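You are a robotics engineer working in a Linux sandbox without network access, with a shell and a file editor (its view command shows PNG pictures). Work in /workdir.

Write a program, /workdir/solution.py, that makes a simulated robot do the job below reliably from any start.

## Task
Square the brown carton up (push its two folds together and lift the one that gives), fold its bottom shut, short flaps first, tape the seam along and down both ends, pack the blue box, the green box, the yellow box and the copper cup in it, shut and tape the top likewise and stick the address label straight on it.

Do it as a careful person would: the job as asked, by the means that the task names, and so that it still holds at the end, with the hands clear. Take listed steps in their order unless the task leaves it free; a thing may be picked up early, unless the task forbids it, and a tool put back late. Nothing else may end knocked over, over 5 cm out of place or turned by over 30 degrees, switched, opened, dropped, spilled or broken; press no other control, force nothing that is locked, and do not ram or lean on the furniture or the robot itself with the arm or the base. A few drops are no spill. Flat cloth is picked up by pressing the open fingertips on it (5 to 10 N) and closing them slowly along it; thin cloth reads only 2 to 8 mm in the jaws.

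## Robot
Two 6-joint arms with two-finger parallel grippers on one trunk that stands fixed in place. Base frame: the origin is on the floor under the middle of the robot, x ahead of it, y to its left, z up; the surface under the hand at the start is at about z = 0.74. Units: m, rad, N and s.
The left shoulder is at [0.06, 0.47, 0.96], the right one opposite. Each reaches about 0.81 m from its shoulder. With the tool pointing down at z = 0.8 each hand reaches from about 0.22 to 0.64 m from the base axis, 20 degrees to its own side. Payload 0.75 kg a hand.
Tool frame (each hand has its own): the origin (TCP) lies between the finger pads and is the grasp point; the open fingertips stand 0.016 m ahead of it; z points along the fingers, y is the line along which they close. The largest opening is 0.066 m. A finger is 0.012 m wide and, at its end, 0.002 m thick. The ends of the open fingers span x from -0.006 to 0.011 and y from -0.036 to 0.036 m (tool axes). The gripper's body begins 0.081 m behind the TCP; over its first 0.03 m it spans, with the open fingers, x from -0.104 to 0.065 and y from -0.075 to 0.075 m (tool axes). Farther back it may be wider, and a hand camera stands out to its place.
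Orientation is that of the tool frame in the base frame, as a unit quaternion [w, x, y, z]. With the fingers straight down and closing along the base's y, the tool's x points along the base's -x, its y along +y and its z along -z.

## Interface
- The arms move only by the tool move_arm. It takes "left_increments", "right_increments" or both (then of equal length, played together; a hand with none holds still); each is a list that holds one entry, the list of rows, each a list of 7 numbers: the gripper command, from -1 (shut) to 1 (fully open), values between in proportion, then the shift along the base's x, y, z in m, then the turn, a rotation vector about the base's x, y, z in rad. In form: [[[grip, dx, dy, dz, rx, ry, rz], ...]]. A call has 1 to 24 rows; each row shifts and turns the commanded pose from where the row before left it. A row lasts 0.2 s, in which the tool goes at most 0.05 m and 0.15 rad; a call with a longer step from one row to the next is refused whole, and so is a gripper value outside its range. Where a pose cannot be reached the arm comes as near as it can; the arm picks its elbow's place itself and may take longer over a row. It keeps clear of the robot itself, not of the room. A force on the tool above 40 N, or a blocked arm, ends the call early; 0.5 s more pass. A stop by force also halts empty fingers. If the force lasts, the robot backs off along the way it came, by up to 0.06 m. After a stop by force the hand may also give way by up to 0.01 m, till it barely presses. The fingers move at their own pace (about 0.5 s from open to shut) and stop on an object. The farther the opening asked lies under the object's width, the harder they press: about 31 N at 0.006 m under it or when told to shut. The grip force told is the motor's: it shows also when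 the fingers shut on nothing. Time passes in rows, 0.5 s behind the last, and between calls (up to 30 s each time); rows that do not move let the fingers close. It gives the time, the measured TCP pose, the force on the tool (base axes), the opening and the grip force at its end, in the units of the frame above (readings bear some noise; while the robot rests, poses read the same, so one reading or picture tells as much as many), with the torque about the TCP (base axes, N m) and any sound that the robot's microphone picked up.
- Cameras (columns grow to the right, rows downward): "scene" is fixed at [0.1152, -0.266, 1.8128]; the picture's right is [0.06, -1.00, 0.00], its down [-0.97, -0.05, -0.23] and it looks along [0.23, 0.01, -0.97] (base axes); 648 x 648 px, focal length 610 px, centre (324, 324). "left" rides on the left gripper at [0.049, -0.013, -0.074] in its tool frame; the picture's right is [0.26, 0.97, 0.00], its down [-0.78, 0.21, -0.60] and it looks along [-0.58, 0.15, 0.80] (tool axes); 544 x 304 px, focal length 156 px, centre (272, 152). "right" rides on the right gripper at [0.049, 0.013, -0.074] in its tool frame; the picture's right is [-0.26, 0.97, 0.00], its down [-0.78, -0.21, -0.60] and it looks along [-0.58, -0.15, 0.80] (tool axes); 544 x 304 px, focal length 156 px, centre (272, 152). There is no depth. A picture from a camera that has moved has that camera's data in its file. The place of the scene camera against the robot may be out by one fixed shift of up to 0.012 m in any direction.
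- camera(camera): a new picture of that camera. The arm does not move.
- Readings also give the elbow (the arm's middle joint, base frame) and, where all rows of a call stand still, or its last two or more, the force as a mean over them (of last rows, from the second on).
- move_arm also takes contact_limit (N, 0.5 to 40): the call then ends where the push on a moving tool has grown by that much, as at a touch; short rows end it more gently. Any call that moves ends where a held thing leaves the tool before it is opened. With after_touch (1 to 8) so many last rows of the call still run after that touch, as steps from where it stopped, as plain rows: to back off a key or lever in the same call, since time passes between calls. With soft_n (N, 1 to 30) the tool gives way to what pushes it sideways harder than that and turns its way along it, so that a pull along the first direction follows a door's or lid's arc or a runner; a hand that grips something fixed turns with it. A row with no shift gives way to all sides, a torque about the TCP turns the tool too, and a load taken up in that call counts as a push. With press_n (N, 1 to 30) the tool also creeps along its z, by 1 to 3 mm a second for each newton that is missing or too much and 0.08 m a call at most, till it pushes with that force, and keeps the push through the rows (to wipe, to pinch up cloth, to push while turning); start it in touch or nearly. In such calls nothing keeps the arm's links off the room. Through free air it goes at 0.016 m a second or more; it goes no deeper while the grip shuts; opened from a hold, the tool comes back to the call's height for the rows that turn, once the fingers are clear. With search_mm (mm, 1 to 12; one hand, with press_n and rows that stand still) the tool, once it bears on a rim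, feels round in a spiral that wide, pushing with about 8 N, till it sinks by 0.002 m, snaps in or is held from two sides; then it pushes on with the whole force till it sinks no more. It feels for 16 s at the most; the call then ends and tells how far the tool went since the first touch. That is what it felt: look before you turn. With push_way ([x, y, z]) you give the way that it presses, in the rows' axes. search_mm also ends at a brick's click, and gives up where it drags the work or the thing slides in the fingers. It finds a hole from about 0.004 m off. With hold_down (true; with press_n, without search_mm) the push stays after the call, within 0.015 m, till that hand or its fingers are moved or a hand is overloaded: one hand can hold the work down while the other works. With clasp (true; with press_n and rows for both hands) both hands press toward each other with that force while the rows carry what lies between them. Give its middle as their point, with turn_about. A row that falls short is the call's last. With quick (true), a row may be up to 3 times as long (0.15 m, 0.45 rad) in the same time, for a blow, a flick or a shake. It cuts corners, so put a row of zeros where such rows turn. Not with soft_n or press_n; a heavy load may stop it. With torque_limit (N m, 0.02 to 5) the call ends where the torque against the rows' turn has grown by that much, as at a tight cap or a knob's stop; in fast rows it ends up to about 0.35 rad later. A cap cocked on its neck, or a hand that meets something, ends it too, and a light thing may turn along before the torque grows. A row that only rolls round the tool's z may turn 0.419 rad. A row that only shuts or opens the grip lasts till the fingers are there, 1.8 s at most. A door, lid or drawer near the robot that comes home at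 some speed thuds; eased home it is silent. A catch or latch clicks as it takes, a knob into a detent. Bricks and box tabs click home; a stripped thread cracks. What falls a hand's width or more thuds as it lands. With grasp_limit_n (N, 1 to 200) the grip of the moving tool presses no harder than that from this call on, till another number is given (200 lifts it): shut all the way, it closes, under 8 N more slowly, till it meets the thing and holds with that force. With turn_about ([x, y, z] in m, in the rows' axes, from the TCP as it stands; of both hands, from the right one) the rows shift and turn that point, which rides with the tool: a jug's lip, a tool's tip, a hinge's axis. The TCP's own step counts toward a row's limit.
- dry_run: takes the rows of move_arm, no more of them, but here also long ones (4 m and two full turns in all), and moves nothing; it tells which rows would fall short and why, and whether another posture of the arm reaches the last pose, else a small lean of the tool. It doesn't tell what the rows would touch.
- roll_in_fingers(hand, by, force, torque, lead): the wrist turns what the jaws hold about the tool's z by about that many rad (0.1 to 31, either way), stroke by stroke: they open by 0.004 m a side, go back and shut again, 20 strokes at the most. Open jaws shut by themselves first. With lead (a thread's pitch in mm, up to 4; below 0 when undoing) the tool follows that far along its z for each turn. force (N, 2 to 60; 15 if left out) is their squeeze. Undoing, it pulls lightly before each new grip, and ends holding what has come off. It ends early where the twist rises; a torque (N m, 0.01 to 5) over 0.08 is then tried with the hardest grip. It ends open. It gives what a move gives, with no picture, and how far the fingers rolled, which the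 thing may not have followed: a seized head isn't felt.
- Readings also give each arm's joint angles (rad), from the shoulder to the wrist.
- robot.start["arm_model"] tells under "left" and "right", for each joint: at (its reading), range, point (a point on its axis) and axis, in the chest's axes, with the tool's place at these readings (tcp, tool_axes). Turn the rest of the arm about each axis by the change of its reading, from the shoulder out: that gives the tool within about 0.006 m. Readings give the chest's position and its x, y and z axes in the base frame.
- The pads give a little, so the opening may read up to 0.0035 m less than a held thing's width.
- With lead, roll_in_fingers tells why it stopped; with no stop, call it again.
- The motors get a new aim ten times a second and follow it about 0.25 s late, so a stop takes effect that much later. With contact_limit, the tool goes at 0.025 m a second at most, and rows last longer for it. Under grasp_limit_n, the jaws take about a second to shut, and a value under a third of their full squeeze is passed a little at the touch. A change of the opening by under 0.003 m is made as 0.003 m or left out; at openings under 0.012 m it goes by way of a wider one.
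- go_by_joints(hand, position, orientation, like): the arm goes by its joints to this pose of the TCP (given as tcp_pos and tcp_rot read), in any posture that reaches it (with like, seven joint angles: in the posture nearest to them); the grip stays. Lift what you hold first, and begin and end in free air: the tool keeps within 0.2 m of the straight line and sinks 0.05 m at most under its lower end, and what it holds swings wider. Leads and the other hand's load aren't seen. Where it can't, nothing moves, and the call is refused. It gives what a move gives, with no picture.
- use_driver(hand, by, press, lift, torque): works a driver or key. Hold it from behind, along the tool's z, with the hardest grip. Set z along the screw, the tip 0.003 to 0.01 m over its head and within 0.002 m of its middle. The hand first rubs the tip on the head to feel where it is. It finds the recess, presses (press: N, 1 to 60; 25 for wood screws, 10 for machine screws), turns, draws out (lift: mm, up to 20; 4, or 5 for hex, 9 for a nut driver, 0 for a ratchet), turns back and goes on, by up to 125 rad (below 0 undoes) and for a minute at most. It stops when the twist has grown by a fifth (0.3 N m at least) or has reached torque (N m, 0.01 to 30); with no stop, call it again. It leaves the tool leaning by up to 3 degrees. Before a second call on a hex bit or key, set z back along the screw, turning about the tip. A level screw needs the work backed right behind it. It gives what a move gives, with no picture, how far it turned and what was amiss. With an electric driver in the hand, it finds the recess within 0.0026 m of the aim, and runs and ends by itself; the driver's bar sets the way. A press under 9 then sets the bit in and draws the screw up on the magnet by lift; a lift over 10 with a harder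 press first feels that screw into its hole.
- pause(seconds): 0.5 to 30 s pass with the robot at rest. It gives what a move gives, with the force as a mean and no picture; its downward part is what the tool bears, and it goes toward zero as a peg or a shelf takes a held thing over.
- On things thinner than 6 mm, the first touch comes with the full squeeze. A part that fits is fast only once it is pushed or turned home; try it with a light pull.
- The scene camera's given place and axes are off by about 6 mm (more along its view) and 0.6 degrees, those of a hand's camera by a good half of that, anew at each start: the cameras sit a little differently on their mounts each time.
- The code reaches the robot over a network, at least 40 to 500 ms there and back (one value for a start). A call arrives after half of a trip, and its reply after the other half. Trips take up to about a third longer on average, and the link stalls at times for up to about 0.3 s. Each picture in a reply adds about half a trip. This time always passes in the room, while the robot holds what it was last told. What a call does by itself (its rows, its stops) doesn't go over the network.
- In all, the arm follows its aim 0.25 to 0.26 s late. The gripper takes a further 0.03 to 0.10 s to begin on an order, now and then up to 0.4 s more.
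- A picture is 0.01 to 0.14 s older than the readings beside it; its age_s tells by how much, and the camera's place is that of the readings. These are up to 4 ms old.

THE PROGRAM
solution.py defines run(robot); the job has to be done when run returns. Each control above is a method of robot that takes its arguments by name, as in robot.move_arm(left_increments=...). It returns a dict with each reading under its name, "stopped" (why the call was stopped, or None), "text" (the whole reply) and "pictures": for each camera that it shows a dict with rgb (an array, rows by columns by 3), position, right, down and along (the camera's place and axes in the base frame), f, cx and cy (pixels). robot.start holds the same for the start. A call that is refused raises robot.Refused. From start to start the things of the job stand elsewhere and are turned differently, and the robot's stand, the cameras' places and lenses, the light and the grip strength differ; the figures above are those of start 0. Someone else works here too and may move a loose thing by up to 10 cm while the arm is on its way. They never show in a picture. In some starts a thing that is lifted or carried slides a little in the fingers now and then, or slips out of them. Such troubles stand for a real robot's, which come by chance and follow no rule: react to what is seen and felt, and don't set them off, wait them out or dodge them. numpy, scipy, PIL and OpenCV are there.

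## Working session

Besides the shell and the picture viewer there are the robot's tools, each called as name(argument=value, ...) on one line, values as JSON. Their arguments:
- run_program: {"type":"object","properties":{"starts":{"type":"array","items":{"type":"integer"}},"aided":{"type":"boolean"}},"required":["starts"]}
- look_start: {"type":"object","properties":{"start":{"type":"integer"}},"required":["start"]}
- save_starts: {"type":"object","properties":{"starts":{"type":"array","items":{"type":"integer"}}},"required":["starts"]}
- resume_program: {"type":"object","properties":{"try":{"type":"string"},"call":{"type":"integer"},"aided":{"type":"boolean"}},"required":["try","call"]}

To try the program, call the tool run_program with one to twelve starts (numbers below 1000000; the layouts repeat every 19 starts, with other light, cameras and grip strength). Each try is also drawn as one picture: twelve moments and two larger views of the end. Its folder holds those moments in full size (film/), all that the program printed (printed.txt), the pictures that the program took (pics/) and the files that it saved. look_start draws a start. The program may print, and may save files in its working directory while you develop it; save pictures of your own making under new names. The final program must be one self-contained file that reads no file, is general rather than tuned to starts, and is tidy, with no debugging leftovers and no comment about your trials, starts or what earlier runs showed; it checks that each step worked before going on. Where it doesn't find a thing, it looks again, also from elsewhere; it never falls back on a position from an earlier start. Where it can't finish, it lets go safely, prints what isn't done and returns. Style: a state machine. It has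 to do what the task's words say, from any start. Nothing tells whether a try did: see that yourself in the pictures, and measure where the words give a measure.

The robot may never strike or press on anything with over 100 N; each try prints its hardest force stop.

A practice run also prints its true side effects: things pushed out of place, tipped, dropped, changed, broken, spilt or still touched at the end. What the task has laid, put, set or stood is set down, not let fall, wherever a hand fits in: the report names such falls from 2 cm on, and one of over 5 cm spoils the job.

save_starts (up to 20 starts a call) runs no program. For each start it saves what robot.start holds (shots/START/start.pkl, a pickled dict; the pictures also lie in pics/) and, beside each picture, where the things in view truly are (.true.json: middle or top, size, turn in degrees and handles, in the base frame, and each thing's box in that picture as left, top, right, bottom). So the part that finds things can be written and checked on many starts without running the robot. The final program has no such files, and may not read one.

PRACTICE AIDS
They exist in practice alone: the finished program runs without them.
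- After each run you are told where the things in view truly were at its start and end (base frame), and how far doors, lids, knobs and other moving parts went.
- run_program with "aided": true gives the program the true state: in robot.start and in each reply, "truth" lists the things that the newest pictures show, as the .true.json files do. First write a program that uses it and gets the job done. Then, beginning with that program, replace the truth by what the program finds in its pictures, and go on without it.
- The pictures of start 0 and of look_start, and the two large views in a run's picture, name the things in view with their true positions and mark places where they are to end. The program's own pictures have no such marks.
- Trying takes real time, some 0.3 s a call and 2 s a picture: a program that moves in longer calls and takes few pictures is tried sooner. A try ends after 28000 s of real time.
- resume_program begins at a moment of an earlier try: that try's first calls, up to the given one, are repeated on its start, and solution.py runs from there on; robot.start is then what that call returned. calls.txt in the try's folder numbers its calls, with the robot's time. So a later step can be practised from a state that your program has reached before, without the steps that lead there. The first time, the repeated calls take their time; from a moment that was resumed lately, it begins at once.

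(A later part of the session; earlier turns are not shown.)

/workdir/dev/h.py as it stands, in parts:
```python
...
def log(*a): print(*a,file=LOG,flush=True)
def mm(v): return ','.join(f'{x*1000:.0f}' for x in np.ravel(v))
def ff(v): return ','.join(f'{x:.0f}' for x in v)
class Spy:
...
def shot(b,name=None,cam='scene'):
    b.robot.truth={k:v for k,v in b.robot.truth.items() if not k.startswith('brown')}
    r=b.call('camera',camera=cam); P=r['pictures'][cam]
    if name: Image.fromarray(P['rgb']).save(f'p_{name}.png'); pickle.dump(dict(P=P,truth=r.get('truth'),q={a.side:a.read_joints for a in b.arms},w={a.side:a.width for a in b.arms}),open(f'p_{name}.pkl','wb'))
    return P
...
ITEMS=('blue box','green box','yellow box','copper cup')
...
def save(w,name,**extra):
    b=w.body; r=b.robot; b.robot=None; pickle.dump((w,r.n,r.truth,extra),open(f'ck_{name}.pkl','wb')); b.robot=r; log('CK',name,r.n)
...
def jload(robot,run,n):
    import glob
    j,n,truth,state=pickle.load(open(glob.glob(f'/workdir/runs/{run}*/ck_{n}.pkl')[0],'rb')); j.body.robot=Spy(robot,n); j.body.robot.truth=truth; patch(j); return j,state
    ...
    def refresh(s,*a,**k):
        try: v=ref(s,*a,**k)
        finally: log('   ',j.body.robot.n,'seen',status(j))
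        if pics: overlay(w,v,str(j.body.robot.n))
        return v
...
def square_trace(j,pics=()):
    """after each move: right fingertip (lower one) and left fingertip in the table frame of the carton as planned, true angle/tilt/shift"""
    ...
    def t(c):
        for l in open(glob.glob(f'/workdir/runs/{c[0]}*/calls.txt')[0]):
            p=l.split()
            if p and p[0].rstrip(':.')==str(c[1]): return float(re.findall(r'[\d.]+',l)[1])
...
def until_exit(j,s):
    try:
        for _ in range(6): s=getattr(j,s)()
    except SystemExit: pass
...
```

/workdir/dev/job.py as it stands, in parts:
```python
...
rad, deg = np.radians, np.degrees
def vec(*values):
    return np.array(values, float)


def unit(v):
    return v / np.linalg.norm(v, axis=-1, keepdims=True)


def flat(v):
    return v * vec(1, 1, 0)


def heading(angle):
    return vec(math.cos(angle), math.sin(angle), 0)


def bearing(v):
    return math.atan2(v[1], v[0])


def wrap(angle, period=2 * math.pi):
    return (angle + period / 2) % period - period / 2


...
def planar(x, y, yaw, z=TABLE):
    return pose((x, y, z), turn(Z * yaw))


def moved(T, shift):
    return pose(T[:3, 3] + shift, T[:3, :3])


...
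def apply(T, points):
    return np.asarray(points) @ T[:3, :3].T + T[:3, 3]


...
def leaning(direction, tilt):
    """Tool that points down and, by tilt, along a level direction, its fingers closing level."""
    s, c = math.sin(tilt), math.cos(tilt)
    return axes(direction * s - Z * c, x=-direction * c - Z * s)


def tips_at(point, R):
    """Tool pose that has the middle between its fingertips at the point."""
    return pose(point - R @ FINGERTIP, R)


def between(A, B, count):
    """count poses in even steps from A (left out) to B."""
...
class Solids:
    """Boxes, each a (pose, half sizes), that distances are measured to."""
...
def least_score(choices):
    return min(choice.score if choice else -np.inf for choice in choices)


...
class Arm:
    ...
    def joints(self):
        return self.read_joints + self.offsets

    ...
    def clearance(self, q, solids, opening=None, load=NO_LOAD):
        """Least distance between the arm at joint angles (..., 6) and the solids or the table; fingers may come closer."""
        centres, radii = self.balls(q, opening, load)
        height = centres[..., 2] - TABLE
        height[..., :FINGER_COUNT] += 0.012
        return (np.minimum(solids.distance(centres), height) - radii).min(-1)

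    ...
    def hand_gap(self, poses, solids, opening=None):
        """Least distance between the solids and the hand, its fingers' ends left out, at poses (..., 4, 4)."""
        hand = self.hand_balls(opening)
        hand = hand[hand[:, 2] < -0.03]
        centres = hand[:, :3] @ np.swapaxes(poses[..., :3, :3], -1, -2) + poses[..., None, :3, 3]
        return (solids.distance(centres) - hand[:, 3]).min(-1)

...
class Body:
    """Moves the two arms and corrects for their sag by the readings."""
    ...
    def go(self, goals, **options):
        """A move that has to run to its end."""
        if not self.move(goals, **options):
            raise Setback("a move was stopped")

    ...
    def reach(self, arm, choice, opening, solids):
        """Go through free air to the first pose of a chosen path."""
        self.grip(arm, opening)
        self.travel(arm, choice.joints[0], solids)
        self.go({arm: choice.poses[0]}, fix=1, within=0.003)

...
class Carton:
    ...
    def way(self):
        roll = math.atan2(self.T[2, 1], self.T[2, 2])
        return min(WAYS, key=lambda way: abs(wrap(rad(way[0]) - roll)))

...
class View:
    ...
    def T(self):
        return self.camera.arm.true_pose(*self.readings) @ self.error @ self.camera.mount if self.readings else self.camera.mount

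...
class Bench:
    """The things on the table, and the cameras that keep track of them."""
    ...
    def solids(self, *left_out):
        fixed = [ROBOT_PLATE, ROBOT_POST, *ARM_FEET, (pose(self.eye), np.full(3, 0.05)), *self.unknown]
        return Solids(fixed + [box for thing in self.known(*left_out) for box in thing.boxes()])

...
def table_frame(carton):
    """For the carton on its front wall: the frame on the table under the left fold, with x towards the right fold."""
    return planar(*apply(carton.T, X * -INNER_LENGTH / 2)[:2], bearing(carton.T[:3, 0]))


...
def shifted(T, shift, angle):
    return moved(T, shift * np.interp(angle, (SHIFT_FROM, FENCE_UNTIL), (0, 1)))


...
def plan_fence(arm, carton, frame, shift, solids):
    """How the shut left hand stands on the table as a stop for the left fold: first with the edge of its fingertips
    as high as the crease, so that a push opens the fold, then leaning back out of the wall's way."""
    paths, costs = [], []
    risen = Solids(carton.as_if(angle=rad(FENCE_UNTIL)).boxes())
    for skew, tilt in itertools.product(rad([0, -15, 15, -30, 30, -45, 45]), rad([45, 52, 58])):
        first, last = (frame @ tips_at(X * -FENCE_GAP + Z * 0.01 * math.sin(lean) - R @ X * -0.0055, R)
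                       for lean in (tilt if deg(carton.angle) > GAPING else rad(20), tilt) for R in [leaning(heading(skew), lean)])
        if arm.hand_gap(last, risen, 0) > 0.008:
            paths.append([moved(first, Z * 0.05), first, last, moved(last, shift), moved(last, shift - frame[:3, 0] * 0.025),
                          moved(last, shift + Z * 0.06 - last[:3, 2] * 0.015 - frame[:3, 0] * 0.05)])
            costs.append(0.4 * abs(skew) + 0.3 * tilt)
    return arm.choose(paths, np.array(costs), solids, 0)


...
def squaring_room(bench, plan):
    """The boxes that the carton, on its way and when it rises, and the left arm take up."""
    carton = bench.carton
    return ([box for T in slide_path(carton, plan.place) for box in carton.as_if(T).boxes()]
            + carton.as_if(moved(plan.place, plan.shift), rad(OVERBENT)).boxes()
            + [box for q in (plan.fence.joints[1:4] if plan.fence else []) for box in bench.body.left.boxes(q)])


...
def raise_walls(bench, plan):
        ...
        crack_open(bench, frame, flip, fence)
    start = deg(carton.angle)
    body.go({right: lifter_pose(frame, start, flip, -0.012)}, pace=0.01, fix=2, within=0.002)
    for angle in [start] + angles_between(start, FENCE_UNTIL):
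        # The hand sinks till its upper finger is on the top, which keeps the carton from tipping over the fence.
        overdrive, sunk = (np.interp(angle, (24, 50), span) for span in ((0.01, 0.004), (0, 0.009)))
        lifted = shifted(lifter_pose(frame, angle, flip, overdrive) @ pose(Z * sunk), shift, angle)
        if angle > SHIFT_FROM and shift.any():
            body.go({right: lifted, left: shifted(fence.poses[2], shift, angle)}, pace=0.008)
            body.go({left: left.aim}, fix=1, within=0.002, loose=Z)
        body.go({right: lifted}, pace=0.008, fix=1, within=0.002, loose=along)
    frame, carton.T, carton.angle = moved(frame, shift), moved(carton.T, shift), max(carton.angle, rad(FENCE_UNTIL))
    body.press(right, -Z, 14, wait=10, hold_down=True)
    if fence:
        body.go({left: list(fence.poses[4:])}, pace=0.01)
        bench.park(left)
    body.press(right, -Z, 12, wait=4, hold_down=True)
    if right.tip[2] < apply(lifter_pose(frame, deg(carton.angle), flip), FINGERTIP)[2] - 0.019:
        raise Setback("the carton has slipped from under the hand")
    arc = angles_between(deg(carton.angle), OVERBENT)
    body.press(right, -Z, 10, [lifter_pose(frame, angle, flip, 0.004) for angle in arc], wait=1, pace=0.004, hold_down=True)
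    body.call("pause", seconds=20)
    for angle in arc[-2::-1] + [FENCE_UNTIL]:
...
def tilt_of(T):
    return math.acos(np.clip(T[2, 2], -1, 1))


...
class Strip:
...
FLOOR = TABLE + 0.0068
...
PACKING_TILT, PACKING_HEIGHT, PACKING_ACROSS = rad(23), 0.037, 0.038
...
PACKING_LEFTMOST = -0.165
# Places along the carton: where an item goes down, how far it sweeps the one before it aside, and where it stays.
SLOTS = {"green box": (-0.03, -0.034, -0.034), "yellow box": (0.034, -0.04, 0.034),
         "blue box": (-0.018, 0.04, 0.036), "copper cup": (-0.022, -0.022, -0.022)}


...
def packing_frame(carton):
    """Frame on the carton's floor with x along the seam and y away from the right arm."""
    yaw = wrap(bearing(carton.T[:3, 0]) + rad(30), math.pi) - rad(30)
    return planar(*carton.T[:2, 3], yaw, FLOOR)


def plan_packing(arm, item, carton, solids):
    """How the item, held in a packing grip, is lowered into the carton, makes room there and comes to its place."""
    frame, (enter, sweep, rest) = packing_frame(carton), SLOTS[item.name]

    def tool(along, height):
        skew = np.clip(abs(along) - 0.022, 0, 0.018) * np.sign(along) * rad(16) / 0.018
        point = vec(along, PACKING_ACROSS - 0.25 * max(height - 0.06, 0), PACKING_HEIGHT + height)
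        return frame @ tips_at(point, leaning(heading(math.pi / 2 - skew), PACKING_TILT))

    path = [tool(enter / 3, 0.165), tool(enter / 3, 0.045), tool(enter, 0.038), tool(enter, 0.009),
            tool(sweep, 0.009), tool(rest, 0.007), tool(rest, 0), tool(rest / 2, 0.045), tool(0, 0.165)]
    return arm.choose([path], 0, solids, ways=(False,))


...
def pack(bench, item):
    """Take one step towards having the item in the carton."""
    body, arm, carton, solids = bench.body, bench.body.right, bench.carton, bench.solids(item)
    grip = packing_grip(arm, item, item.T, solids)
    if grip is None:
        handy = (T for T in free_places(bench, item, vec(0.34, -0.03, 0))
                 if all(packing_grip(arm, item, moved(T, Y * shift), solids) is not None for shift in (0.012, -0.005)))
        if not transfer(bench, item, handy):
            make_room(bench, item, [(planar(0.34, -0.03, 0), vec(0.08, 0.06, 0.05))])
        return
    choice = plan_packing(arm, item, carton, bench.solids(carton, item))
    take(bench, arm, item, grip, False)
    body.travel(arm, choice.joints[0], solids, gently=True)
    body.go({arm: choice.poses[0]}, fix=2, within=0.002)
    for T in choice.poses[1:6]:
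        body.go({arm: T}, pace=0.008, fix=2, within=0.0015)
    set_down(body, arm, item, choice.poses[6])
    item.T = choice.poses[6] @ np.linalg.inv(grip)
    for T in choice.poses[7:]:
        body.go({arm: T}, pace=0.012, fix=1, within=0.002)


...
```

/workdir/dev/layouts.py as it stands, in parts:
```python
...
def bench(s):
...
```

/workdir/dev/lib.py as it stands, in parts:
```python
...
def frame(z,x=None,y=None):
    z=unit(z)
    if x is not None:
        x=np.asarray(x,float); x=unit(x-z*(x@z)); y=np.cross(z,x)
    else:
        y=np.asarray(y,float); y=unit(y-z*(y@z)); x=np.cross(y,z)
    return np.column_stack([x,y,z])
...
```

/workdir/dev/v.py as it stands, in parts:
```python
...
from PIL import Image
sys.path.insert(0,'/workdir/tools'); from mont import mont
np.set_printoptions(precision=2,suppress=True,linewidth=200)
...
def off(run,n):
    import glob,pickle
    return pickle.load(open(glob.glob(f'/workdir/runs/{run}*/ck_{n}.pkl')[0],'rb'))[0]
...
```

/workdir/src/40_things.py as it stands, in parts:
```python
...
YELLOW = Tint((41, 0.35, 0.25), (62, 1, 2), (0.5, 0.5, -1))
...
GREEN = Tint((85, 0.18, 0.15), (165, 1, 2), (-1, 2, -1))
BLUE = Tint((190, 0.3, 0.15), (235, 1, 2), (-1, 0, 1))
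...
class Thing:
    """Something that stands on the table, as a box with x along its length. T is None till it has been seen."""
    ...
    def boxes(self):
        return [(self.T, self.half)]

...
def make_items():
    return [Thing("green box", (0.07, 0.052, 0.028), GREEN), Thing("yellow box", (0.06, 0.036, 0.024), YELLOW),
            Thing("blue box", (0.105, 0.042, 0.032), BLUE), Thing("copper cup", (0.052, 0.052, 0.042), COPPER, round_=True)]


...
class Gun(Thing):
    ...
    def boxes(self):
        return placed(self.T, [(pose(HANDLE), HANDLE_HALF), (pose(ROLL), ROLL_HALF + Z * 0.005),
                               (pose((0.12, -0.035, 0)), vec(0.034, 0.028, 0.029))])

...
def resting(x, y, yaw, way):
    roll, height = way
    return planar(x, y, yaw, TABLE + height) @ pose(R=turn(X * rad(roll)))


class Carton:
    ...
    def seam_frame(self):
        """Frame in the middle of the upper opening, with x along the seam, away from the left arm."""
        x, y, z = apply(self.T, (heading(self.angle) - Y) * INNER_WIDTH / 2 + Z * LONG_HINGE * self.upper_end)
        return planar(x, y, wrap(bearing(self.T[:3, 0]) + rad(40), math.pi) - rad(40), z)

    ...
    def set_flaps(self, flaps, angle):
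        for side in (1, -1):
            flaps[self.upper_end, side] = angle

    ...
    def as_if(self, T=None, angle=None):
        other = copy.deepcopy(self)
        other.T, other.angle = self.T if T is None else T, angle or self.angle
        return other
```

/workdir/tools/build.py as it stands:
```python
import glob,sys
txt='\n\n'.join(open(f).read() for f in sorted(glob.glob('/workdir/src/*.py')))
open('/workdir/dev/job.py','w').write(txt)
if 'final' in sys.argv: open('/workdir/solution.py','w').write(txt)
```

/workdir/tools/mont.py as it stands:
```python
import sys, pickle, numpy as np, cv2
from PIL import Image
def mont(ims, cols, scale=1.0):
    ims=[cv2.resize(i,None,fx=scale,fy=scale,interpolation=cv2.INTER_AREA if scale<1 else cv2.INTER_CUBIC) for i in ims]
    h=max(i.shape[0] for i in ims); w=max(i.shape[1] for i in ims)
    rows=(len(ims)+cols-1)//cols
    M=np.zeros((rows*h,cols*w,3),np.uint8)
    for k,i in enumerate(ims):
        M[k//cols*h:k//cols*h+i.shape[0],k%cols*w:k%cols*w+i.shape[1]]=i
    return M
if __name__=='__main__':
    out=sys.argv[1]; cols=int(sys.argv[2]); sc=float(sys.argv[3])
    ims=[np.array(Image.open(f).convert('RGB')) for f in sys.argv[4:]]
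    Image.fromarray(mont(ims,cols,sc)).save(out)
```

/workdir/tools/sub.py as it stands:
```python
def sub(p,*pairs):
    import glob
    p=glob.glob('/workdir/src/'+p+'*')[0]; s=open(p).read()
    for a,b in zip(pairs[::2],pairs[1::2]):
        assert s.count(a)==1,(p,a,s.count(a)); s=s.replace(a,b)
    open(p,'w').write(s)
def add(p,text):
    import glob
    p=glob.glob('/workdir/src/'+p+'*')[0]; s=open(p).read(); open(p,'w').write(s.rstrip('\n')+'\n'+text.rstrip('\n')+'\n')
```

```bash
cd /workdir && python3 tools/build.py && cat >> dev/h.py <<'EOF'
def quiet_logs():
    """clasp: calls, worst forces and seen tilt; pack: true places of the items in the carton before and after each release"""
    cl=Body.clasp; sn=Bench.seen_near; sd=J.set_down; lead=J.clasp_and_lead; rec=[]
    def clasp(s,goals,*a):
        n=s.robot.n
        try: cl(s,goals,*a)
        finally:
            ax=unit(s.left.tip-s.right.tip); rec.append('%d:%.0f/%.0f'%(s.robot.n-n,max(np.linalg.norm(x.force) for x in s.arms),1e3*np.linalg.norm(s.left.tip-s.right.tip)-227))
    def seen(s,T):
        r=sn(s,T); c=s.body.robot.truth.get('brown carton',{}); rec.append('[%.0f,%.0f,%s]'%(deg(tilt_of(T)),deg(tilt_of(r)),c.get('tilt',90)-90)); return r
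    def led(bench,plan,path):
        rec.clear()
        try: lead(bench,plan,path)
        finally: log('    clasp',*rec)
    def where(b,tag):
        b.robot.truth={k:v for k,v in b.robot.truth.items() if k not in ITEMS}; shot(b,cam='right'); F=np.linalg.inv(packing_frame(W[0].carton))
        log('    ',tag,*[f"{k[0]}({mm(apply(F,t['centre']))};{t.get('tilt',0)})" for k,t in b.robot.truth.items() if k in ITEMS and np.abs(apply(F,t['centre'])[:2]).max()<0.11])
    W=[]; pk=J.pack
    def pack(bench,item):
        W[:]=[bench]
        def down(b,arm,it,T):
            if np.linalg.norm(flat(T[:3,3]-bench.carton.T[:3,3]))>0.09 or not b.robot.truth: return sd(b,arm,it,T)
            g=Body.grip
            def grip(s,*a,**k): where(s,'held F'+ff(arm.force)); g(s,*a,**k); where(s,'free')
            Body.grip=grip
            try: sd(b,arm,it,T)
            finally: Body.grip=g
        J.set_down=down
        try: pk(bench,item)
        finally: J.set_down=sd
    Body.clasp=clasp; Bench.seen_near=seen; J.clasp_and_lead=led; J.pack=pack
_full=full
def full(robot,*a,**k): quiet_logs(); _full(robot,*a,**k)
EOF
cat > solution.py <<'EOF'
import sys; sys.path.insert(0,'/workdir/dev')
from h import *
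def run(robot): full(robot,'134_start63',572,until=('fold_short',),setbacks=5)
EOF
```

```text
(no output)
```

resume_program(try="134_start63", call=572, aided=true)

```text
start 63: the program ran to its end; ended at 1776 s after 539 calls; force stops 0; side effects: none; picture: runs/141_start63/film.png
truly, at the start (base frame, m): brown carton middle [0.404, -0.076, 0.742], turned -85.0 degrees; blue box middle [0.508, 0.161, 0.756], turned -2.0 degrees; brown carton inside top [0.359, -0.08, 0.818], turned -85.0 degrees; green box middle [0.279, 0.096, 0.754], turned -139.0 degrees; yellow box middle [0.394, 0.172, 0.752], turned 152.0 degrees; copper cup middle [0.222, 0.193, 0.761], turned -90.0 degrees; address label middle [0.4, 0.306, 0.815], turned -93.0 degrees; brown carton left bottom flap middle [0.316, -0.048, 0.748], turned to 0.0 degrees (shut 90.0, open 0.0); brown carton front bottom flap middle [0.315, -0.084, 0.742], turned to 0.0 degrees (shut 90.0, open 0.0); brown carton left wall middle [0.401, -0.041, 0.748], turned to 2.0 degrees (shut 90.0, open 0.0); brown carton back bottom flap middle [0.328, -0.233, 0.751], turned to 0.0 degrees (shut 90.0, open 0.0); brown carton back wall middle [0.416, -0.225, 0.751], turned to 178.0 degrees (shut 90.0, open 0.0); brown carton left top flap middle [0.486, -0.034, 0.748], turned to 0.0 degrees (shut 90.0, open 0.0); brown carton front top flap middle [0.492, -0.069, 0.742], turned to 0.0 degrees (shut 90.0, open 0.0); label feeder middle [0.426, 0.305, 0.777], turned -93.0 degrees; brown carton back top flap middle [0.505, -0.218, 0.751], turned to 0.0 degrees (shut 90.0, open 0.0)
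truly, at the end (base frame, m): brown carton middle [0.472, -0.142, 0.792], turned -20.0 degrees; blue box middle [0.447, -0.199, 0.765], turned 62.0 degrees; brown carton inside top [0.445, -0.215, 0.748], turned -20.0 degrees; green box middle [0.404, -0.169, 0.761], turned 66.0 degrees; yellow box middle [0.506, -0.198, 0.759], turned -110.0 degrees; copper cup middle [0.423, -0.16, 0.796], turned -31.0 degrees; address label middle [0.4, 0.306, 0.815], turned -93.0 degrees; red tape gun middle [0.379, -0.437, 0.769], turned -9.0 degrees; brown carton back top flap middle [0.426, -0.288, 0.882], turned to 0.2 degrees (shut 90.0, open 0.0)
truly, parts that move: brown carton left bottom flap turns from 90 (shut) to 0 (open) degrees: 0 at the start, 0 to 90 on the way, 89.7 at the end; brown carton front bottom flap turns from 90 (shut) to 0 (open) degrees: 0 at the start, 0 to 90.2 on the way, 89.8 at the end; brown carton left wall turns from 90 (shut) to 0 (open) degrees: 2 at the start, 2 to 87.5 on the way, 87.4 at the end; brown carton back bottom flap turns from 90 (shut) to 0 (open) degrees: 0 at the start, 0 to 90.3 on the way, 89.7 at the end; brown carton back wall turns from 90 (shut) to 0 (open) degrees: 178 at the start, 92.5 to 178 on the way, 92.6 at the end; brown carton left top flap turns from 90 (shut) to 0 (open) degrees: 0 at the start, -13.9 to 0 on the way, -1.4 at the end; brown carton front top flap turns from 90 (shut) to 0 (open) degrees: 0 at the start, -6.2 to 0.5 on the way, -1.3 at the end; brown carton back top flap turns from 90 (shut) to 0 (open) degrees: 0 at the start, 0 to 0.3 on the way, 0.2 at the end
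```

```bash
cd /workdir && cat runs/141_start63/log.txt | cut -c1-260
```

```text
572 pack
    573 seen C(359,-182) y-41 r0 a87/87 s90,90,0,0 l90,90,0,2 [kb90 fb90 lb90 rb90] err cart(2,2;0)
  > 573 clasp_and_lead
    clasp 6:17/6 3:17/7 1:19/7 1:26/7 1:25/7 [17,2,0]
  SETBACK 608 the carton has slipped between the hands ['pack', 'bring', 'lay_on_side', 'g', 'led', 'clasp_and_lead']
616 pack
    623 seen C(351,-171) y-47 r0 a87/87 s90,90,0,0 l90,90,-1,2 [kb90 fb90 lb90 rb90] err cart(2,2;0)
  > 623 clasp_and_lead
    clasp 7:19/5 2:23/5 1:20/4 1:26/5 1:24/4 [17,18,17] 1:23/4 1:23/5 [25,26,25] 1:23/4 4:21/5 [34,34,33] 1:22/5 1:22/4 [42,42,42] 2:17/5 1:23/5 [54,53,54] 1:22/5 1:22/5 1:20/5 1:21/6 1:22/5 1:22/6 1:22/5 1:21/5
687 pack
    697 seen C(444,-137) y-65 r-90 a87/87 s90,90,0,0 l90,90,-1,2 [kb90 fb90 lb90 rb90] err cart(1,3;1)
  > 697 pinch_and_lead right
728 pack
    735 seen C(441,-198) y-14 r180 a87/87 s90,90,0,0 l90,90,-2,0 [kb90 fb90 lb90 rb90] err cart(1,6;0)
  > 735 take left green box
761 pack
    766 seen C(441,-198) y-14 r180 a87/87 s90,90,0,0 l90,90,-2,0 [kb90 fb90 lb90 rb90] err cart(1,6;0)
  > 766 take right green box
     held F-6,-5,4 g(-32,16,27;23)
     free g(-32,22,14;7)
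813 pack
    817 seen C(441,-197) y-14 r180 a87/87 s90,90,0,0 l90,90,-2,0 [kb90 fb90 lb90 rb90] err cart(1,6;0)
  > 817 take left yellow box
843 pack
    851 seen C(441,-197) y-14 r180 a87/87 s90,90,0,0 l90,90,-2,0 [kb90 fb90 lb90 rb90] err cart(1,6;0)
  > 851 take right yellow box
  SETBACK 861 the yellow box is not where it was ['pack', 'pack', 'pack', 'g', 'take', 'look_closely']
867 pack
    874 seen C(441,-197) y-14 r180 a87/87 s90,90,0,0 l90,90,-2,0 [kb90 fb90 lb90 rb90] err cart(1,6;0)
  > 874 take right yellow box
     held F-8,-2,3 g(-65,23,15;1) y(28,20,28;34)
     free g(-65,23,15;1) y(29,29,12;1)
923 pack
    927 seen C(432,-192) y-14 r180 a87/87 s90,90,0,0 l90,90,-2,1 [kb90 fb90 lb90 rb90] err cart(1,6;1)
  > 927 take left blue box
  ! 948 move_arm  ["left hand out of reach, approached as far as the arm can: row 1 (row 1: the arm can't take that pose from this posture; short by 0.0 m and 0.087 rad)"]
950 pack
    955 seen C(432,-192) y-14 r180 a87/87 s90,90,0,0 l90,90,-2,1 [kb90 fb90 lb90 rb90] err cart(1,6;1)
  > 955 take right blue box
  SETBACK 971 the blue box is not between the fingers ['pack', 'pack', 'pack', 'g', 'take', 'check_hold']
977 pack
    984 seen C(432,-192) y-14 r180 a87/87 s90,90,0,0 l90,90,-2,1 [kb90 fb90 lb90 rb90] err cart(0,6;1)
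  > 984 take right blue box
     held F-1,1,12 b(29,6,40;1) g(-39,18,14;1) y(50,24,12;0)
     free b(21,6,37;13) g(-39,18,14;1) y(47,25,13;13)
1033 pack
    1037 seen C(439,-196) y-15 r180 a87/87 s90,90,0,0 l90,90,-2,1 [kb90 fb90 lb90 rb90] err cart(1,6;0)
  > 1037 take left copper cup
1055 pack
    1060 seen C(439,-196) y-15 r180 a87/87 s90,90,0,0 l90,90,-2,1 [kb90 fb90 lb90 rb90] err cart(1,6;0)
  > 1060 take right copper cup
     held F-3,-3,23 b(13,13,23;52) g(-43,24,14;1) y(49,31,17;40) c(-22,37,48;1)
     free b(20,14,23;51) g(-39,25,14;0) y(54,31,19;47) c(-19,37,49;0)
1106 pack
    1110 seen C(447,-208) y-19 r180 a87/87 s90,90,0,0 l90,90,-3,1 [kb90 fb90 lb90 rb90] err cart(1,6;1)
1110 END fold_short cart(1,6;1) labe(-2,4;1) tape(5,1;0) leaf(2,5;1)
1111  address(400,306,815)y-93t0 blue(447,-199,765)y62t90 copper(423,-160,796)y-31t0 green(404,-169,761)y66t0 yellow(506,-198,759)y-110t0
real 392 s
```

```bash
cd /workdir; sed -n 20,22p src/40_things.py; cat src/62_flaps.py | sed -n 1,50p; python3 - <<'EOF'
import sys; sys.path.insert(0,'/workdir/tools')
from sub import *
sub('70','''# Places along the carton: where an item goes down, how far it sweeps the one before it aside, and where it stays.
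SLOTS = {"green box": (-0.03, -0.034, -0.034), "yellow box": (0.034, -0.04, 0.034),
         "blue box": (-0.018, 0.04, 0.036), "copper cup": (-0.022, -0.022, -0.022)}
''','''# The long wall that the hand leans towards, and the places along the carton at which an item goes down and stays.
# On its way between them the green box sweeps the blue one to the end, where the hand cannot reach.
SLOTS = {"blue box": (1, 0.029, 0.029), "green box": (1, -0.029, 0.031), "yellow box": (1, -0.027, -0.027), "copper cup": (-1, -0.027, -0.027)}
''','''    frame, (enter, sweep, rest) = packing_frame(carton), SLOTS[item.name]
''','''    frame, (side, enter, rest) = packing_frame(carton), SLOTS[item.name]
''','''        skew = np.clip(abs(along) - 0.022, 0, 0.018) * np.sign(along) * rad(16) / 0.018
        point = vec(along, PACKING_ACROSS - 0.25 * max(height - 0.06, 0), PACKING_HEIGHT + height)
        return frame @ tips_at(point, leaning(heading(math.pi / 2 - skew), PACKING_TILT))
''','''        point = vec(along, side * (PACKING_ACROSS - 0.25 * max(height - 0.06, 0)), PACKING_HEIGHT + height)
        return frame @ tips_at(point, leaning(Y * side, PACKING_TILT))
''','''            tool(sweep, 0.009), tool(rest, 0.007), tool(rest, 0),''','''            tool(rest, 0.007), tool(rest, 0),''',
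'choice.poses[1:6]','choice.poses[1:5]','''choice.poses[6])
    item.T = choice.poses[6] @ np.linalg.inv(grip)
    for T in choice.poses[7:]:''','''choice.poses[5])
    item.T = choice.poses[5] @ np.linalg.inv(grip)
    for T in choice.poses[6:]:''')
sub('40','''    return [Thing("green box", (0.07, 0.052, 0.028), GREEN), Thing("yellow box", (0.06, 0.036, 0.024), YELLOW),
            Thing("blue box", (0.105, 0.042, 0.032), BLUE), Thing(''','''    return [Thing("blue box", (0.105, 0.042, 0.032), BLUE), Thing("green box", (0.07, 0.052, 0.028), GREEN),
            Thing("yellow box", (0.06, 0.036, 0.024), YELLOW), Thing(''')
EOF
python3 tools/build.py; cat > /tmp/h4.py <<'EOF'
from v import *
j=off('141_start63',735) if 0 else off('141_start63',728); w=j.bench; c=w.carton; a=j.body.right; S=w.solids(c,*w.items)
for yaw in (-30,-14,2):
    print('yaw',yaw)
    for y in (-.26,-.22,-.18):
        print('  y',y,*['%d:'%(x*1e3)+'/'.join('%.1f'%max(least_score([plan_packing(a,i,c.as_if(resting(x,y,rad(yaw),UPRIGHT)),S)]),-9) for i in (make_items()[1],make_items()[3])) for x in (.34,.38,.42,.46,.5)])
c.T=resting(.42,-.2,rad(-14),UPRIGHT); c.set_flaps(c.long,0); c.set_flaps(c.short,0); own=Solids(c.boxes())
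for i in make_items():
    ch=plan_packing(a,i,c,S)
    if ch: print(i.name,mm(a.hand_gap(ch.poses,own,2*i.half[1]+.012)),'arm',mm(a.clearance(ch.joints,own,2*i.half[1])),np.round(ch.joints[4],1))
EOF
tools/py /tmp/h4.py
```

```text
DRUM, BOWL = (ConvexHull([heading(angle) * (1 if z > 0 else foot) + Z * z for angle in rad(np.arange(0, 360, 15)) for z in (1, -1)])
              for foot in (1, 0.82))

# ---------------------------------------------------------------- folding flaps

# The way of the shut fingertips round a short flap's hinge: inwards, upwards and their tilt. The card springs back
# by some 60 degrees, so the flap is bent that far into the carton.
SHORT_STROKE = [(-0.035, 0.11, 45), (-0.03, 0.04, 45), (-0.005, 0.048, 45), (0.02, 0.043, 45), (0.03, 0.02, 45),
                (0.031, 0.001, 43), (0.027, -0.014, 36), (0.023, -0.017, 30), (0.02, -0.02, 24), (0.0175, -0.023, 18),
                (0.024, -0.004, 28), (0.012, 0.045, 32), (-0.02, 0.11, 35)]
DEEPEST = 9
STRADDLE, HOLDING_DOWN = 0.053, 15
# Long flaps that lean in by more than this are shut by the left hand alone.
CREASED = rad(46)


def plan_short_flaps(body, carton, solids):
    plan = {}
    for arm in body.arms:
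        out, hinge = X * arm.sign, X * arm.sign * SHORT_HINGE[0] + Z * (SHORT_HINGE - LONG_HINGE)
        path = [carton.seam_frame @ tips_at(hinge - out * inwards + Z * up, leaning(-out, rad(tilt))) for inwards, up, tilt in SHORT_STROKE]
        plan[arm] = arm.choose([path], 0, solids, 0)
    return plan


def fold_short_flaps(bench, plan):
    """Both hands fold the two short flaps at once, so that the carton stays where it is."""
    body = bench.body
    for arm, choice in plan.items():
        body.reach(arm, choice, 0, bench.solids())
    bench.confirm(bench.carton)
    body.go({arm: choice.poses[1] for arm, choice in plan.items()}, fix=1, within=0.002)
    for i in range(2, len(SHORT_STROKE)):
        step = body.move if DEEPEST - 1 <= i <= DEEPEST + 1 else body.go
        step({arm: choice.poses[i] for arm, choice in plan.items()},
             pace=0.006 if i <= DEEPEST else 0.015, spin=0.04, fix=int(i != DEEPEST or not bench.carton.rigid), within=0.0015)
    bench.carton.set_flaps(bench.carton.short, SQUARE)


def far_tip_at(frame, point, R, opening):
    """The tool pose that has the open fingertip on the far side of the seam's frame at a point."""
    return frame @ tips_at(point - R[:, 1] * np.sign(R[1, 1]) * opening / 2, R)


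def long_stroke(side, along, angles):
    """The way of a fingertip round a long flap's hinge."""
    return [vec(along, side * (LONG_HINGE[1] - 0.05 * math.sin(angle) + 0.005 * math.cos(angle)),
                0.05 * math.cos(angle) + 0.003 * math.sin(angle)) for angle in rad(angles)]


def plan_long_flaps(body, carton, solids):
    """A flap is too stiff to be folded unless the other hand stops the carton. The left hand takes the far flap between
    its fingers; the right folds the near flap with one finger, so that the other ends beside the wall; then the left
yaw -30
  y -0.26 340:0.5/0.5 380:0.8/0.7 420:1.0/0.9 460:1.0/1.0 500:1.0/0.4
  y -0.22 340:0.6/0.3 380:0.8/0.5 420:1.0/0.7 460:1.0/0.8 500:1.0/-9.0
  y -0.18 340:0.7/-9.0 380:0.9/0.4 420:1.0/0.6 460:1.0/-9.0 500:1.0/-9.0
yaw -14
  y -0.26 340:0.9/1.0 380:1.0/1.0 420:1.0/1.0 460:1.0/1.0 500:1.0/0.8
  y -0.22 340:0.9/1.0 380:1.0/1.0 420:1.0/1.0 460:1.0/1.0 500:1.0/-9.0
  y -0.18 340:0.9/0.9 380:1.0/1.0 420:1.0/1.0 460:1.0/0.4 500:1.0/-9.0
yaw 2
  y -0.26 340:1.0/1.0 380:1.0/1.0 420:1.0/1.0 460:1.0/1.0 500:1.0/1.0
  y -0.22 340:1.0/1.0 380:1.0/1.0 420:1.0/1.0 460:1.0/1.0 500:1.0/0.6
  y -0.18 340:1.0/1.0 380:1.0/1.0 420:1.0/1.0 460:1.0/0.8 500:1.0/-9.0
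blue box 84,16,8,7,7,7,16,84 arm 68,16,8,7,7,7,16,68 [ 0.5  0.6  1.7  0.5  0.6 -1.2]
green box 84,16,-0,-0,5,5,16,84 arm 68,16,-0,-0,5,5,16,68 [ 0.5  0.6  1.7  0.5  0.7 -1.2]
yellow box 84,16,2,2,2,2,16,84 arm 68,16,2,2,2,2,16,68 [ 0.6  0.5  1.9  0.5  0.5 -1.1]
copper cup 84,17,3,2,2,2,17,84 arm 67,17,3,2,2,2,17,67 [ 0.7  0.6  1.5 -0.2  1.3  2.7]
```

```bash
cd /workdir && python3 - <<'EOF'
import sys; sys.path.insert(0,'/workdir/tools')
from sub import *
sub('70','''    yaw = wrap(bearing(carton.T[:3, 0]) + rad(30), math.pi) - rad(30)
    return planar(*carton.T[:2, 3], yaw, FLOOR)
''','''    return planar(*carton.seam_frame[:2, 3], wrap(bearing(carton.T[:3, 0]) + rad(30), math.pi) - rad(30), FLOOR)
''','(-1, -0.027, -0.027)','(-1, -0.023, -0.023)')
EOF
python3 tools/build.py; for s in 61 64 68; do echo == $s; grep -B4 -A1 "SETBACK.*raise_walls" runs/134_start$s/log.txt | cut -c1-200; done; for p in "61 210" "64 209" "64 421" "68 261"; do set -- $p; echo $p; head -$(( $2 + 1 )) runs/134_start$1/calls.txt | tail -7 | cut -c1-110; done; sed -n 170,180p dev/h.py
```

```text
== 61
149 square
    154 seen C(325,-163) y-85 r90 a2/178 s0,0,0,0 l0,0,0,0 [] err cart(-4,2;-0)
  > 154 raise_walls
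  ! 210 move_arm stopped in row 3 (left hand): the force on the tool passed its limit at 40 N (the readings []
  SETBACK 210 a move was stopped ['square', 'g', 'raise_walls', 'go']
  ! 214 move_arm stopped in row 4 (left hand): the force on the tool passed its limit at 40 N (the readings []
== 64
139 square
    143 seen C(358,-225) y-82 r90 a2/2 s0,0,0,0 l0,0,0,0 [] err cart(-20,-37;16)
  > 143 raise_walls
  ! 209 move_arm stopped in row 2 (left hand): the force on the tool passed its limit at 40 N (the readings []
  SETBACK 209 a move was stopped ['square', 'g', 'raise_walls', 'go']
  ! 213 move_arm stopped in row 4 (left hand): the force on the tool passed its limit at 40 N (the readings []
--
351 square
    355 seen C(357,-221) y-82 r90 a2/2 s0,0,0,0 l1,-0,1,2 [] err cart(-1,-4;-0)
  > 355 raise_walls
  ! 421 move_arm stopped in row 2 (left hand): the force on the tool passed its limit at 40 N (the readings []
  SETBACK 421 a move was stopped ['square', 'g', 'raise_walls', 'go']
  ! 425 move_arm stopped in row 4 (left hand): the force on the tool passed its limit at 40 N (the readings []
== 68
185 square
    189 seen C(364,-109) y-71 r90 a2/2 s0,0,0,0 l0,0,0,0 [] err cart(35,-18;-11)
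  > 189 raise_walls
  ! 261 move_arm stopped in row 3 (left hand): the force on the tool passed its limit at 40 N (the readings []
  SETBACK 261 a move was stopped ['square', 'g', 'raise_walls', 'go']
270 square
61 210
205 362.9 s move_arm
206 364.1 s move_arm
207 365.2 s move_arm
208 366.3 s move_arm
209 367.5 s move_arm
210 369.1 s move_arm
211 369.9 s camera
64 209
204 333.4 s move_arm
205 334.4 s move_arm
206 335.5 s move_arm
207 336.5 s move_arm
208 337.5 s move_arm
209 339.0 s move_arm
210 339.6 s camera
64 421
416 704.3 s move_arm
417 705.3 s move_arm
418 706.3 s move_arm
419 707.4 s move_arm
420 708.5 s move_arm
421 709.9 s move_arm
422 710.5 s camera
68 261
256 432.4 s move_arm
257 433.4 s move_arm
258 434.6 s move_arm
259 435.7 s move_arm
260 436.8 s move_arm
261 438.5 s move_arm
262 439.2 s camera
def square_trace(j,pics=()):
    """after each move: right fingertip (lower one) and left fingertip in the table frame of the carton as planned, true angle/tilt/shift"""
    w=j.bench; b=j.body; F=np.linalg.inv(table_frame(w.carton)); k=[0]; c0=vec(*b.robot.truth['brown carton']['centre'])
    def fn():
        T=b.robot.truth; c=T['brown carton']; r=b.right; tips=[apply(F@r.pose,FINGERTIP+Y*s*r.width/2) for s in(1,-1)]; low=min(tips,key=lambda p:p[2])
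        a=[t['now'] for n,t in T.items() if n.endswith('left wall') and 'now' in t]
        log(k[0],b.robot.n,'R',mm(low),'F',ff(F[:3,:3]@r.force),'| L',mm(apply(F,b.left.tip)),'F',ff(F[:3,:3]@b.left.force),'| a',a and round(a[0]),'c',mm(F[:3,:3]@(vec(*c['centre'])-c0)),'y%.0f t%s'%(c['yaw'],c['tilt']))
        if k[0] in pics: shot(b,f'k{k[0]}'); shot(b,f'r{k[0]}','right'); shot(b,f'l{k[0]}','left')
        k[0]+=1
    return trace(b,fn)
```

```bash
cd /workdir && python3 - <<'EOF'
from PIL import Image
import subprocess
fs=[]
for s,n in ((61,210),(64,209),(64,421),(68,261)):
    im=Image.open(f'runs/134_start{s}/p_sb{n}.png'); f=f'/tmp/c{s}_{n}.png'; im.crop((100,130,560,520)).save(f); fs.append(f)
subprocess.run(['python3','tools/mont.py','view/a.png','2','1.1']+fs)
EOF
```

```text
(no output)
```

View /workdir/view/a.png

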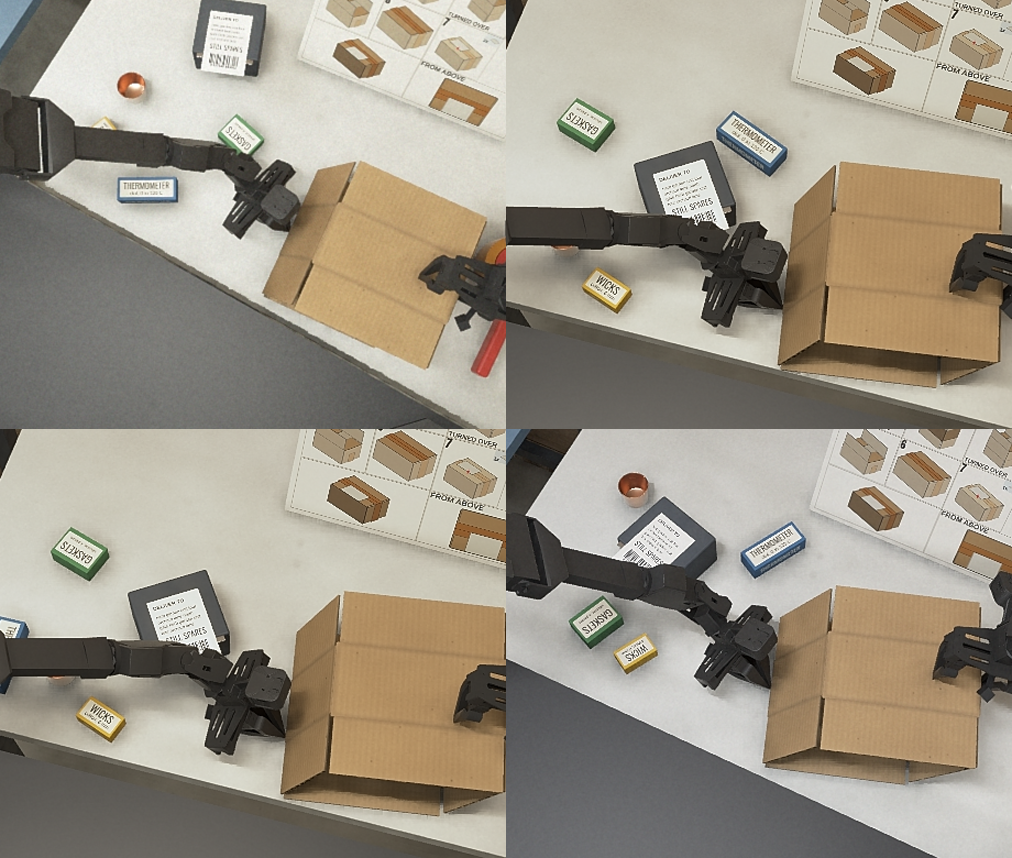

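```bash
cd /workdir && python3 - <<'EOF'
import sys; sys.path.insert(0,'/workdir/tools')
from sub import *
sub('58','''    as high as the crease, so that a push opens the fold, then leaning back out of the wall's way."""''',
'''    as high as the crease, so that a push opens the fold, then leaning back out of the wall's way. For the shift it
    climbs up the wall, since fingertips that are pushed along the table jam."""''',
'''            paths.append([moved(first, Z * 0.05), first, last, moved(last, shift), moved(last, shift - frame[:3, 0] * 0.025),
                          moved(last, shift + Z * 0.06 - last[:3, 2] * 0.015 - frame[:3, 0] * 0.05)])
''','''            along = frame[:3, 0]
            aloft = moved(last, Z * 0.012 + along * 0.011)
            paths.append([moved(first, Z * 0.05), first, last, aloft, moved(aloft, shift), moved(aloft, shift - along * 0.04),
                          moved(last, shift + Z * 0.06 - last[:3, 2] * 0.015 - along * 0.05)])
''','plan.fence.joints[1:4]','plan.fence.joints[1:5]','fence.poses[4:]','fence.poses[5:]',
'''            body.go({right: lifted, left: shifted(fence.poses[2], shift, angle)}, pace=0.008)
            body.go({left: left.aim}, fix=1, within=0.002, loose=Z)
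''','''            body.go({left: fence.poses[3]}, pace=0.005, fix=4, within=0.004, loose=along)
            for A, B in zip(between(right.aim, lifted, 3), between(*fence.poses[3:5], 3)):
                body.go({right: A, left: B}, pace=0.008, fix=1, within=0.003, loose=along)
            body.go({left: left.aim}, fix=1, within=0.002)
''')
EOF
python3 tools/build.py; cat runs/134_start66/log.txt | cut -c1-180; ls runs/134_start66 | grep p_sb.*png
```

```text
0 survey
97 square
    98 seen C(335,-105) y-105 r90 a2/2 s0,0,0,0 l0,0,0,0 [] err cart(2,-3;0)
  > 98 take left green box
125 square
    129 seen C(335,-105) y-105 r90 a2/2 s0,0,0,0 l0,0,0,0 [] err cart(2,-3;0)
  > 129 take left blue box
154 square
    158 seen C(335,-105) y-105 r90 a2/2 s0,0,0,0 l0,0,0,0 [] err cart(2,-3;0)
  > 158 raise_walls
  SETBACK 208 the folds do not give ['square', 'g', 'raise_walls', 'crack_open']
216 square
    222 seen C(338,-105) y-105 r90 a2/2 s0,0,0,0 l0,0,0,0 [] err cart(2,-2;-0)
  > 222 raise_walls
  SETBACK 273 the folds do not give ['square', 'g', 'raise_walls', 'crack_open']
281 square
    287 seen C(343,-101) y-106 r90 a2/2 s0,0,0,0 l0,0,0,0 [] err cart(3,-3;-0)
  > 287 raise_walls
  SETBACK 334 the folds do not give ['square', 'g', 'raise_walls', 'crack_open']
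342 square
    348 seen C(346,-97) y-106 r90 a2/2 s0,0,0,0 l0,0,0,0 [] err cart(2,-2;-0)
  > 348 raise_walls
  SETBACK 393 the folds do not give ['square', 'g', 'raise_walls', 'crack_open']
394 END square cart(2,-3;-0) labe(2,-1;1) tape(2,-3;1) gree(3,-3;1) yell(2,-1;-0) blue(5,-1;-0) copp(1,-1;-27) leaf(6,-3;-2)
395  address(541,191,815)y-101t0 blue(431,351,756)y90t0 copper(310,212,761)y-137t0 green(337,329,754)y179t0 yellow(427,227,752)y97t0
real 331 s
p_sb208.png
p_sb273.png
p_sb334.png
p_sb393.png
```

```bash
cd /workdir && cat > solution.py <<'EOF'
import sys; sys.path.insert(0,'/workdir/dev')
from h import *
def run(robot):
    j,s=jload(robot,'134_start66',154); j.bench.refresh()
    rw=J.raise_walls
    def traced(bench,plan):
        log('fence z',ff(100*plan.frame[:3,:3].T@plan.fence.poses[1][:3,2]),'flip',plan.lifter.index,'shift',mm(plan.shift),'aside',mm(apply(np.linalg.inv(table_frame(bench.carton)),plan.frame[:3,3])))
        square_trace(j,pics=(8,10,12,14))
        try: rw(bench,plan)
        except Setback as e: log('SETBACK',e)
        raise SystemExit
    J.raise_walls=traced; until_exit(j,s)
EOF
```

```text
(no output)
```

resume_program(try="134_start66", call=154, aided=true)

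```text
start 66: the program ran to its end; ended at 280 s after 66 calls; force stops 0; side effects: none; picture: runs/142_start66/film.png
truly, at the start (base frame, m): brown carton middle [0.333, -0.102, 0.742], turned -105.0 degrees; blue box middle [0.419, 0.099, 0.756], turned 110.0 degrees; brown carton inside top [0.29, -0.091, 0.818], turned -105.0 degrees; green box middle [0.287, 0.105, 0.754], turned -121.0 degrees; yellow box middle [0.427, 0.227, 0.752], turned 97.0 degrees; copper cup middle [0.31, 0.212, 0.761], turned -137.0 degrees; address label middle [0.541, 0.191, 0.815], turned -101.0 degrees; brown carton left wall middle [0.342, -0.068, 0.748], turned to 2.0 degrees (shut 90.0, open 0.0); label feeder middle [0.566, 0.186, 0.777], turned -101.0 degrees; brown carton back wall middle [0.295, -0.247, 0.751], turned to 178.0 degrees (shut 90.0, open 0.0); brown carton left top flap middle [0.424, -0.089, 0.748], turned to 0.0 degrees (shut 90.0, open 0.0); brown carton left bottom flap middle [0.26, -0.047, 0.748], turned to 0.0 degrees (shut 90.0, open 0.0); brown carton front top flap middle [0.419, -0.124, 0.742], turned to 0.0 degrees (shut 90.0, open 0.0); brown carton front bottom flap middle [0.247, -0.08, 0.742], turned to 0.0 degrees (shut 90.0, open 0.0); brown carton back top flap middle [0.381, -0.269, 0.751], turned to 0.0 degrees (shut 90.0, open 0.0); brown carton back bottom flap middle [0.209, -0.225, 0.751], turned to 0.0 degrees (shut 90.0, open 0.0)
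truly, at the end (base frame, m): brown carton middle [0.334, -0.103, 0.742], turned -105.0 degrees; blue box middle [0.431, 0.351, 0.756], turned 90.0 degrees; brown carton inside top [0.291, -0.091, 0.818], turned -105.0 degrees; green box middle [0.337, 0.329, 0.754], turned 179.0 degrees; yellow box middle [0.427, 0.227, 0.752], turned 97.0 degrees; copper cup middle [0.31, 0.212, 0.761], turned -137.0 degrees; address label middle [0.541, 0.191, 0.815], turned -101.0 degrees; brown carton left wall middle [0.343, -0.069, 0.748], turned to 2.0 degrees (shut 90.0, open 0.0); brown carton back wall middle [0.294, -0.248, 0.751], turned to 178.0 degrees (shut 90.0, open 0.0); brown carton left top flap middle [0.425, -0.091, 0.748], turned to 0.0 degrees (shut 90.0, open 0.0); brown carton left bottom flap middle [0.261, -0.047, 0.749], turned to -0.6 degrees (shut 90.0, open 0.0); brown carton back top flap middle [0.38, -0.271, 0.751], turned to 0.1 degrees (shut 90.0, open 0.0); brown carton back bottom flap middle [0.209, -0.224, 0.751], turned to 0.4 degrees (shut 90.0, open 0.0); brown carton front top flap middle [0.419, -0.126, 0.742], turned to 0.1 degrees (shut 90.0, open 0.0); brown carton front bottom flap middle [0.248, -0.08, 0.742], turned to 1.0 degrees (shut 90.0, open 0.0); red tape gun middle [0.369, -0.511, 0.769], turned 7.0 degrees
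truly, parts that move: brown carton left wall turns from 90 (shut) to 0 (open) degrees: 2 at the start, 2 to 3.3 on the way, 2 at the end; brown carton back wall turns from 90 (shut) to 0 (open) degrees: 178 at the start, 176.7 to 178 on the way, 178 at the end; brown carton left top flap turns from 90 (shut) to 0 (open) degrees: 0 at the start, 0 to 0 on the way, 0 at the end; brown carton left bottom flap turns from 90 (shut) to 0 (open) degrees: 0 at the start, -0.6 to 0 on the way, -0.6 at the end; brown carton front top flap turns from 90 (shut) to 0 (open) degrees: 0 at the start, 0 to 0.1 on the way, 0.1 at the end; brown carton front bottom flap turns from 90 (shut) to 0 (open) degrees: 0 at the start, 0 to 1.1 on the way, 1 at the end; brown carton back top flap turns from 90 (shut) to 0 (open) degrees: 0 at the start, 0 to 0.1 on the way, 0.1 at the end; brown carton back bottom flap turns from 90 (shut) to 0 (open) degrees: 0 at the start, 0 to 5.8 on the way, 0.4 at the end
```

```bash
cd /workdir && cat runs/142_start66/log.txt | cut -c1-180; cd runs/142_start66;  python3 ../../tools/mont.py ../../view/a.png 2 1.0 p_r8.png p_l8.png p_r12.png p_l12.png
```

```text
fence z 34,0,-94 flip 0 shift -0,-0,0 aside 0,0,0
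0 166 R 564,-6,362 F -1,1,0 | L -10,0,49 F -6,-7,2 | a 2 c 0,0,0 y-105 t0
1 169 R 564,-6,362 F -0,0,1 | L -9,-0,5 F 1,1,2 | a 2 c 0,0,0 y-105 t0
2 171 R 564,-6,362 F 0,0,0 | L -10,-1,2 F -9,-12,10 | a 2 c 0,0,0 y-105 t0
3 175 R 380,0,68 F 0,1,4 | L -10,-1,2 F -7,-10,12 | a 2 c 0,0,0 y-105 t0
4 179 R 381,-1,10 F -2,2,0 | L -10,-1,2 F -7,-10,12 | a 2 c 0,0,0 y-105 t0
5 182 R 380,1,7 F -1,1,-1 | L -10,-1,2 F -7,-9,13 | a 2 c 0,0,0 y-105 t0
6 185 R 376,-1,8 F 2,-2,-1 | L -10,-1,2 F -7,-9,11 | a 2 c 0,0,0 y-105 t0
7 186 R 368,0,9 F 4,-5,1 | L -10,-1,2 F -6,-9,13 | a 2 c -1,-0,0 y-105 t0
8 187 R 364,-1,9 F 13,-4,6 | L -10,1,2 F -5,-5,10 | a 2 c -5,-0,0 y-105 t0
9 192 R 363,1,19 F 4,5,-6 | L -11,1,2 F -6,-6,12 | a 2 c -5,1,3 y-105 t1
10 193 R 363,-1,28 F 8,-0,-8 | L -11,1,2 F -6,-5,11 | a 2 c -5,1,6 y-105 t3
11 198 R 361,-2,38 F 9,1,-13 | L -11,2,2 F -7,-5,11 | a 3 c -6,0,8 y-105 t4
12 200 R 351,1,53 F 3,-2,-4 | L -11,2,2 F -5,-6,11 | a 2 c -5,1,0 y-105 t0
13 204 R 349,1,65 F 1,-0,-5 | L -11,2,2 F -6,-5,12 | a 2 c -5,1,0 y-105 t0
14 205 R 342,2,82 F 1,1,-7 | L -11,2,2 F -6,-5,11 | a 2 c -5,1,0 y-105 t0
15 209 R 331,1,104 F 1,1,-6 | L -11,2,2 F -6,-6,11 | a 2 c -5,1,0 y-105 t0
16 211 R 304,2,128 F -0,-0,-0 | L -11,2,2 F -6,-6,11 | a 2 c -5,1,0 y-105 t0
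17 212 R 304,2,128 F -1,-0,1 | L -7,3,4 F -2,-2,11 | a 2 c 1,1,0 y-105 t0
18 214 R 328,2,105 F -2,3,2 | L -7,3,4 F -2,-1,11 | a 2 c 1,1,0 y-105 t0
19 216 R 350,-0,77 F 0,1,4 | L -7,3,4 F -1,-2,11 | a 2 c 1,1,0 y-105 t0
20 217 R 365,1,54 F -1,1,4 | L -7,3,4 F -2,-2,11 | a 2 c 1,1,0 y-105 t0
21 219 R 385,-2,45 F -4,3,-5 | L -7,3,4 F -1,-3,12 | a 2 c 1,1,0 y-105 t0
SETBACK the folds do not give
```

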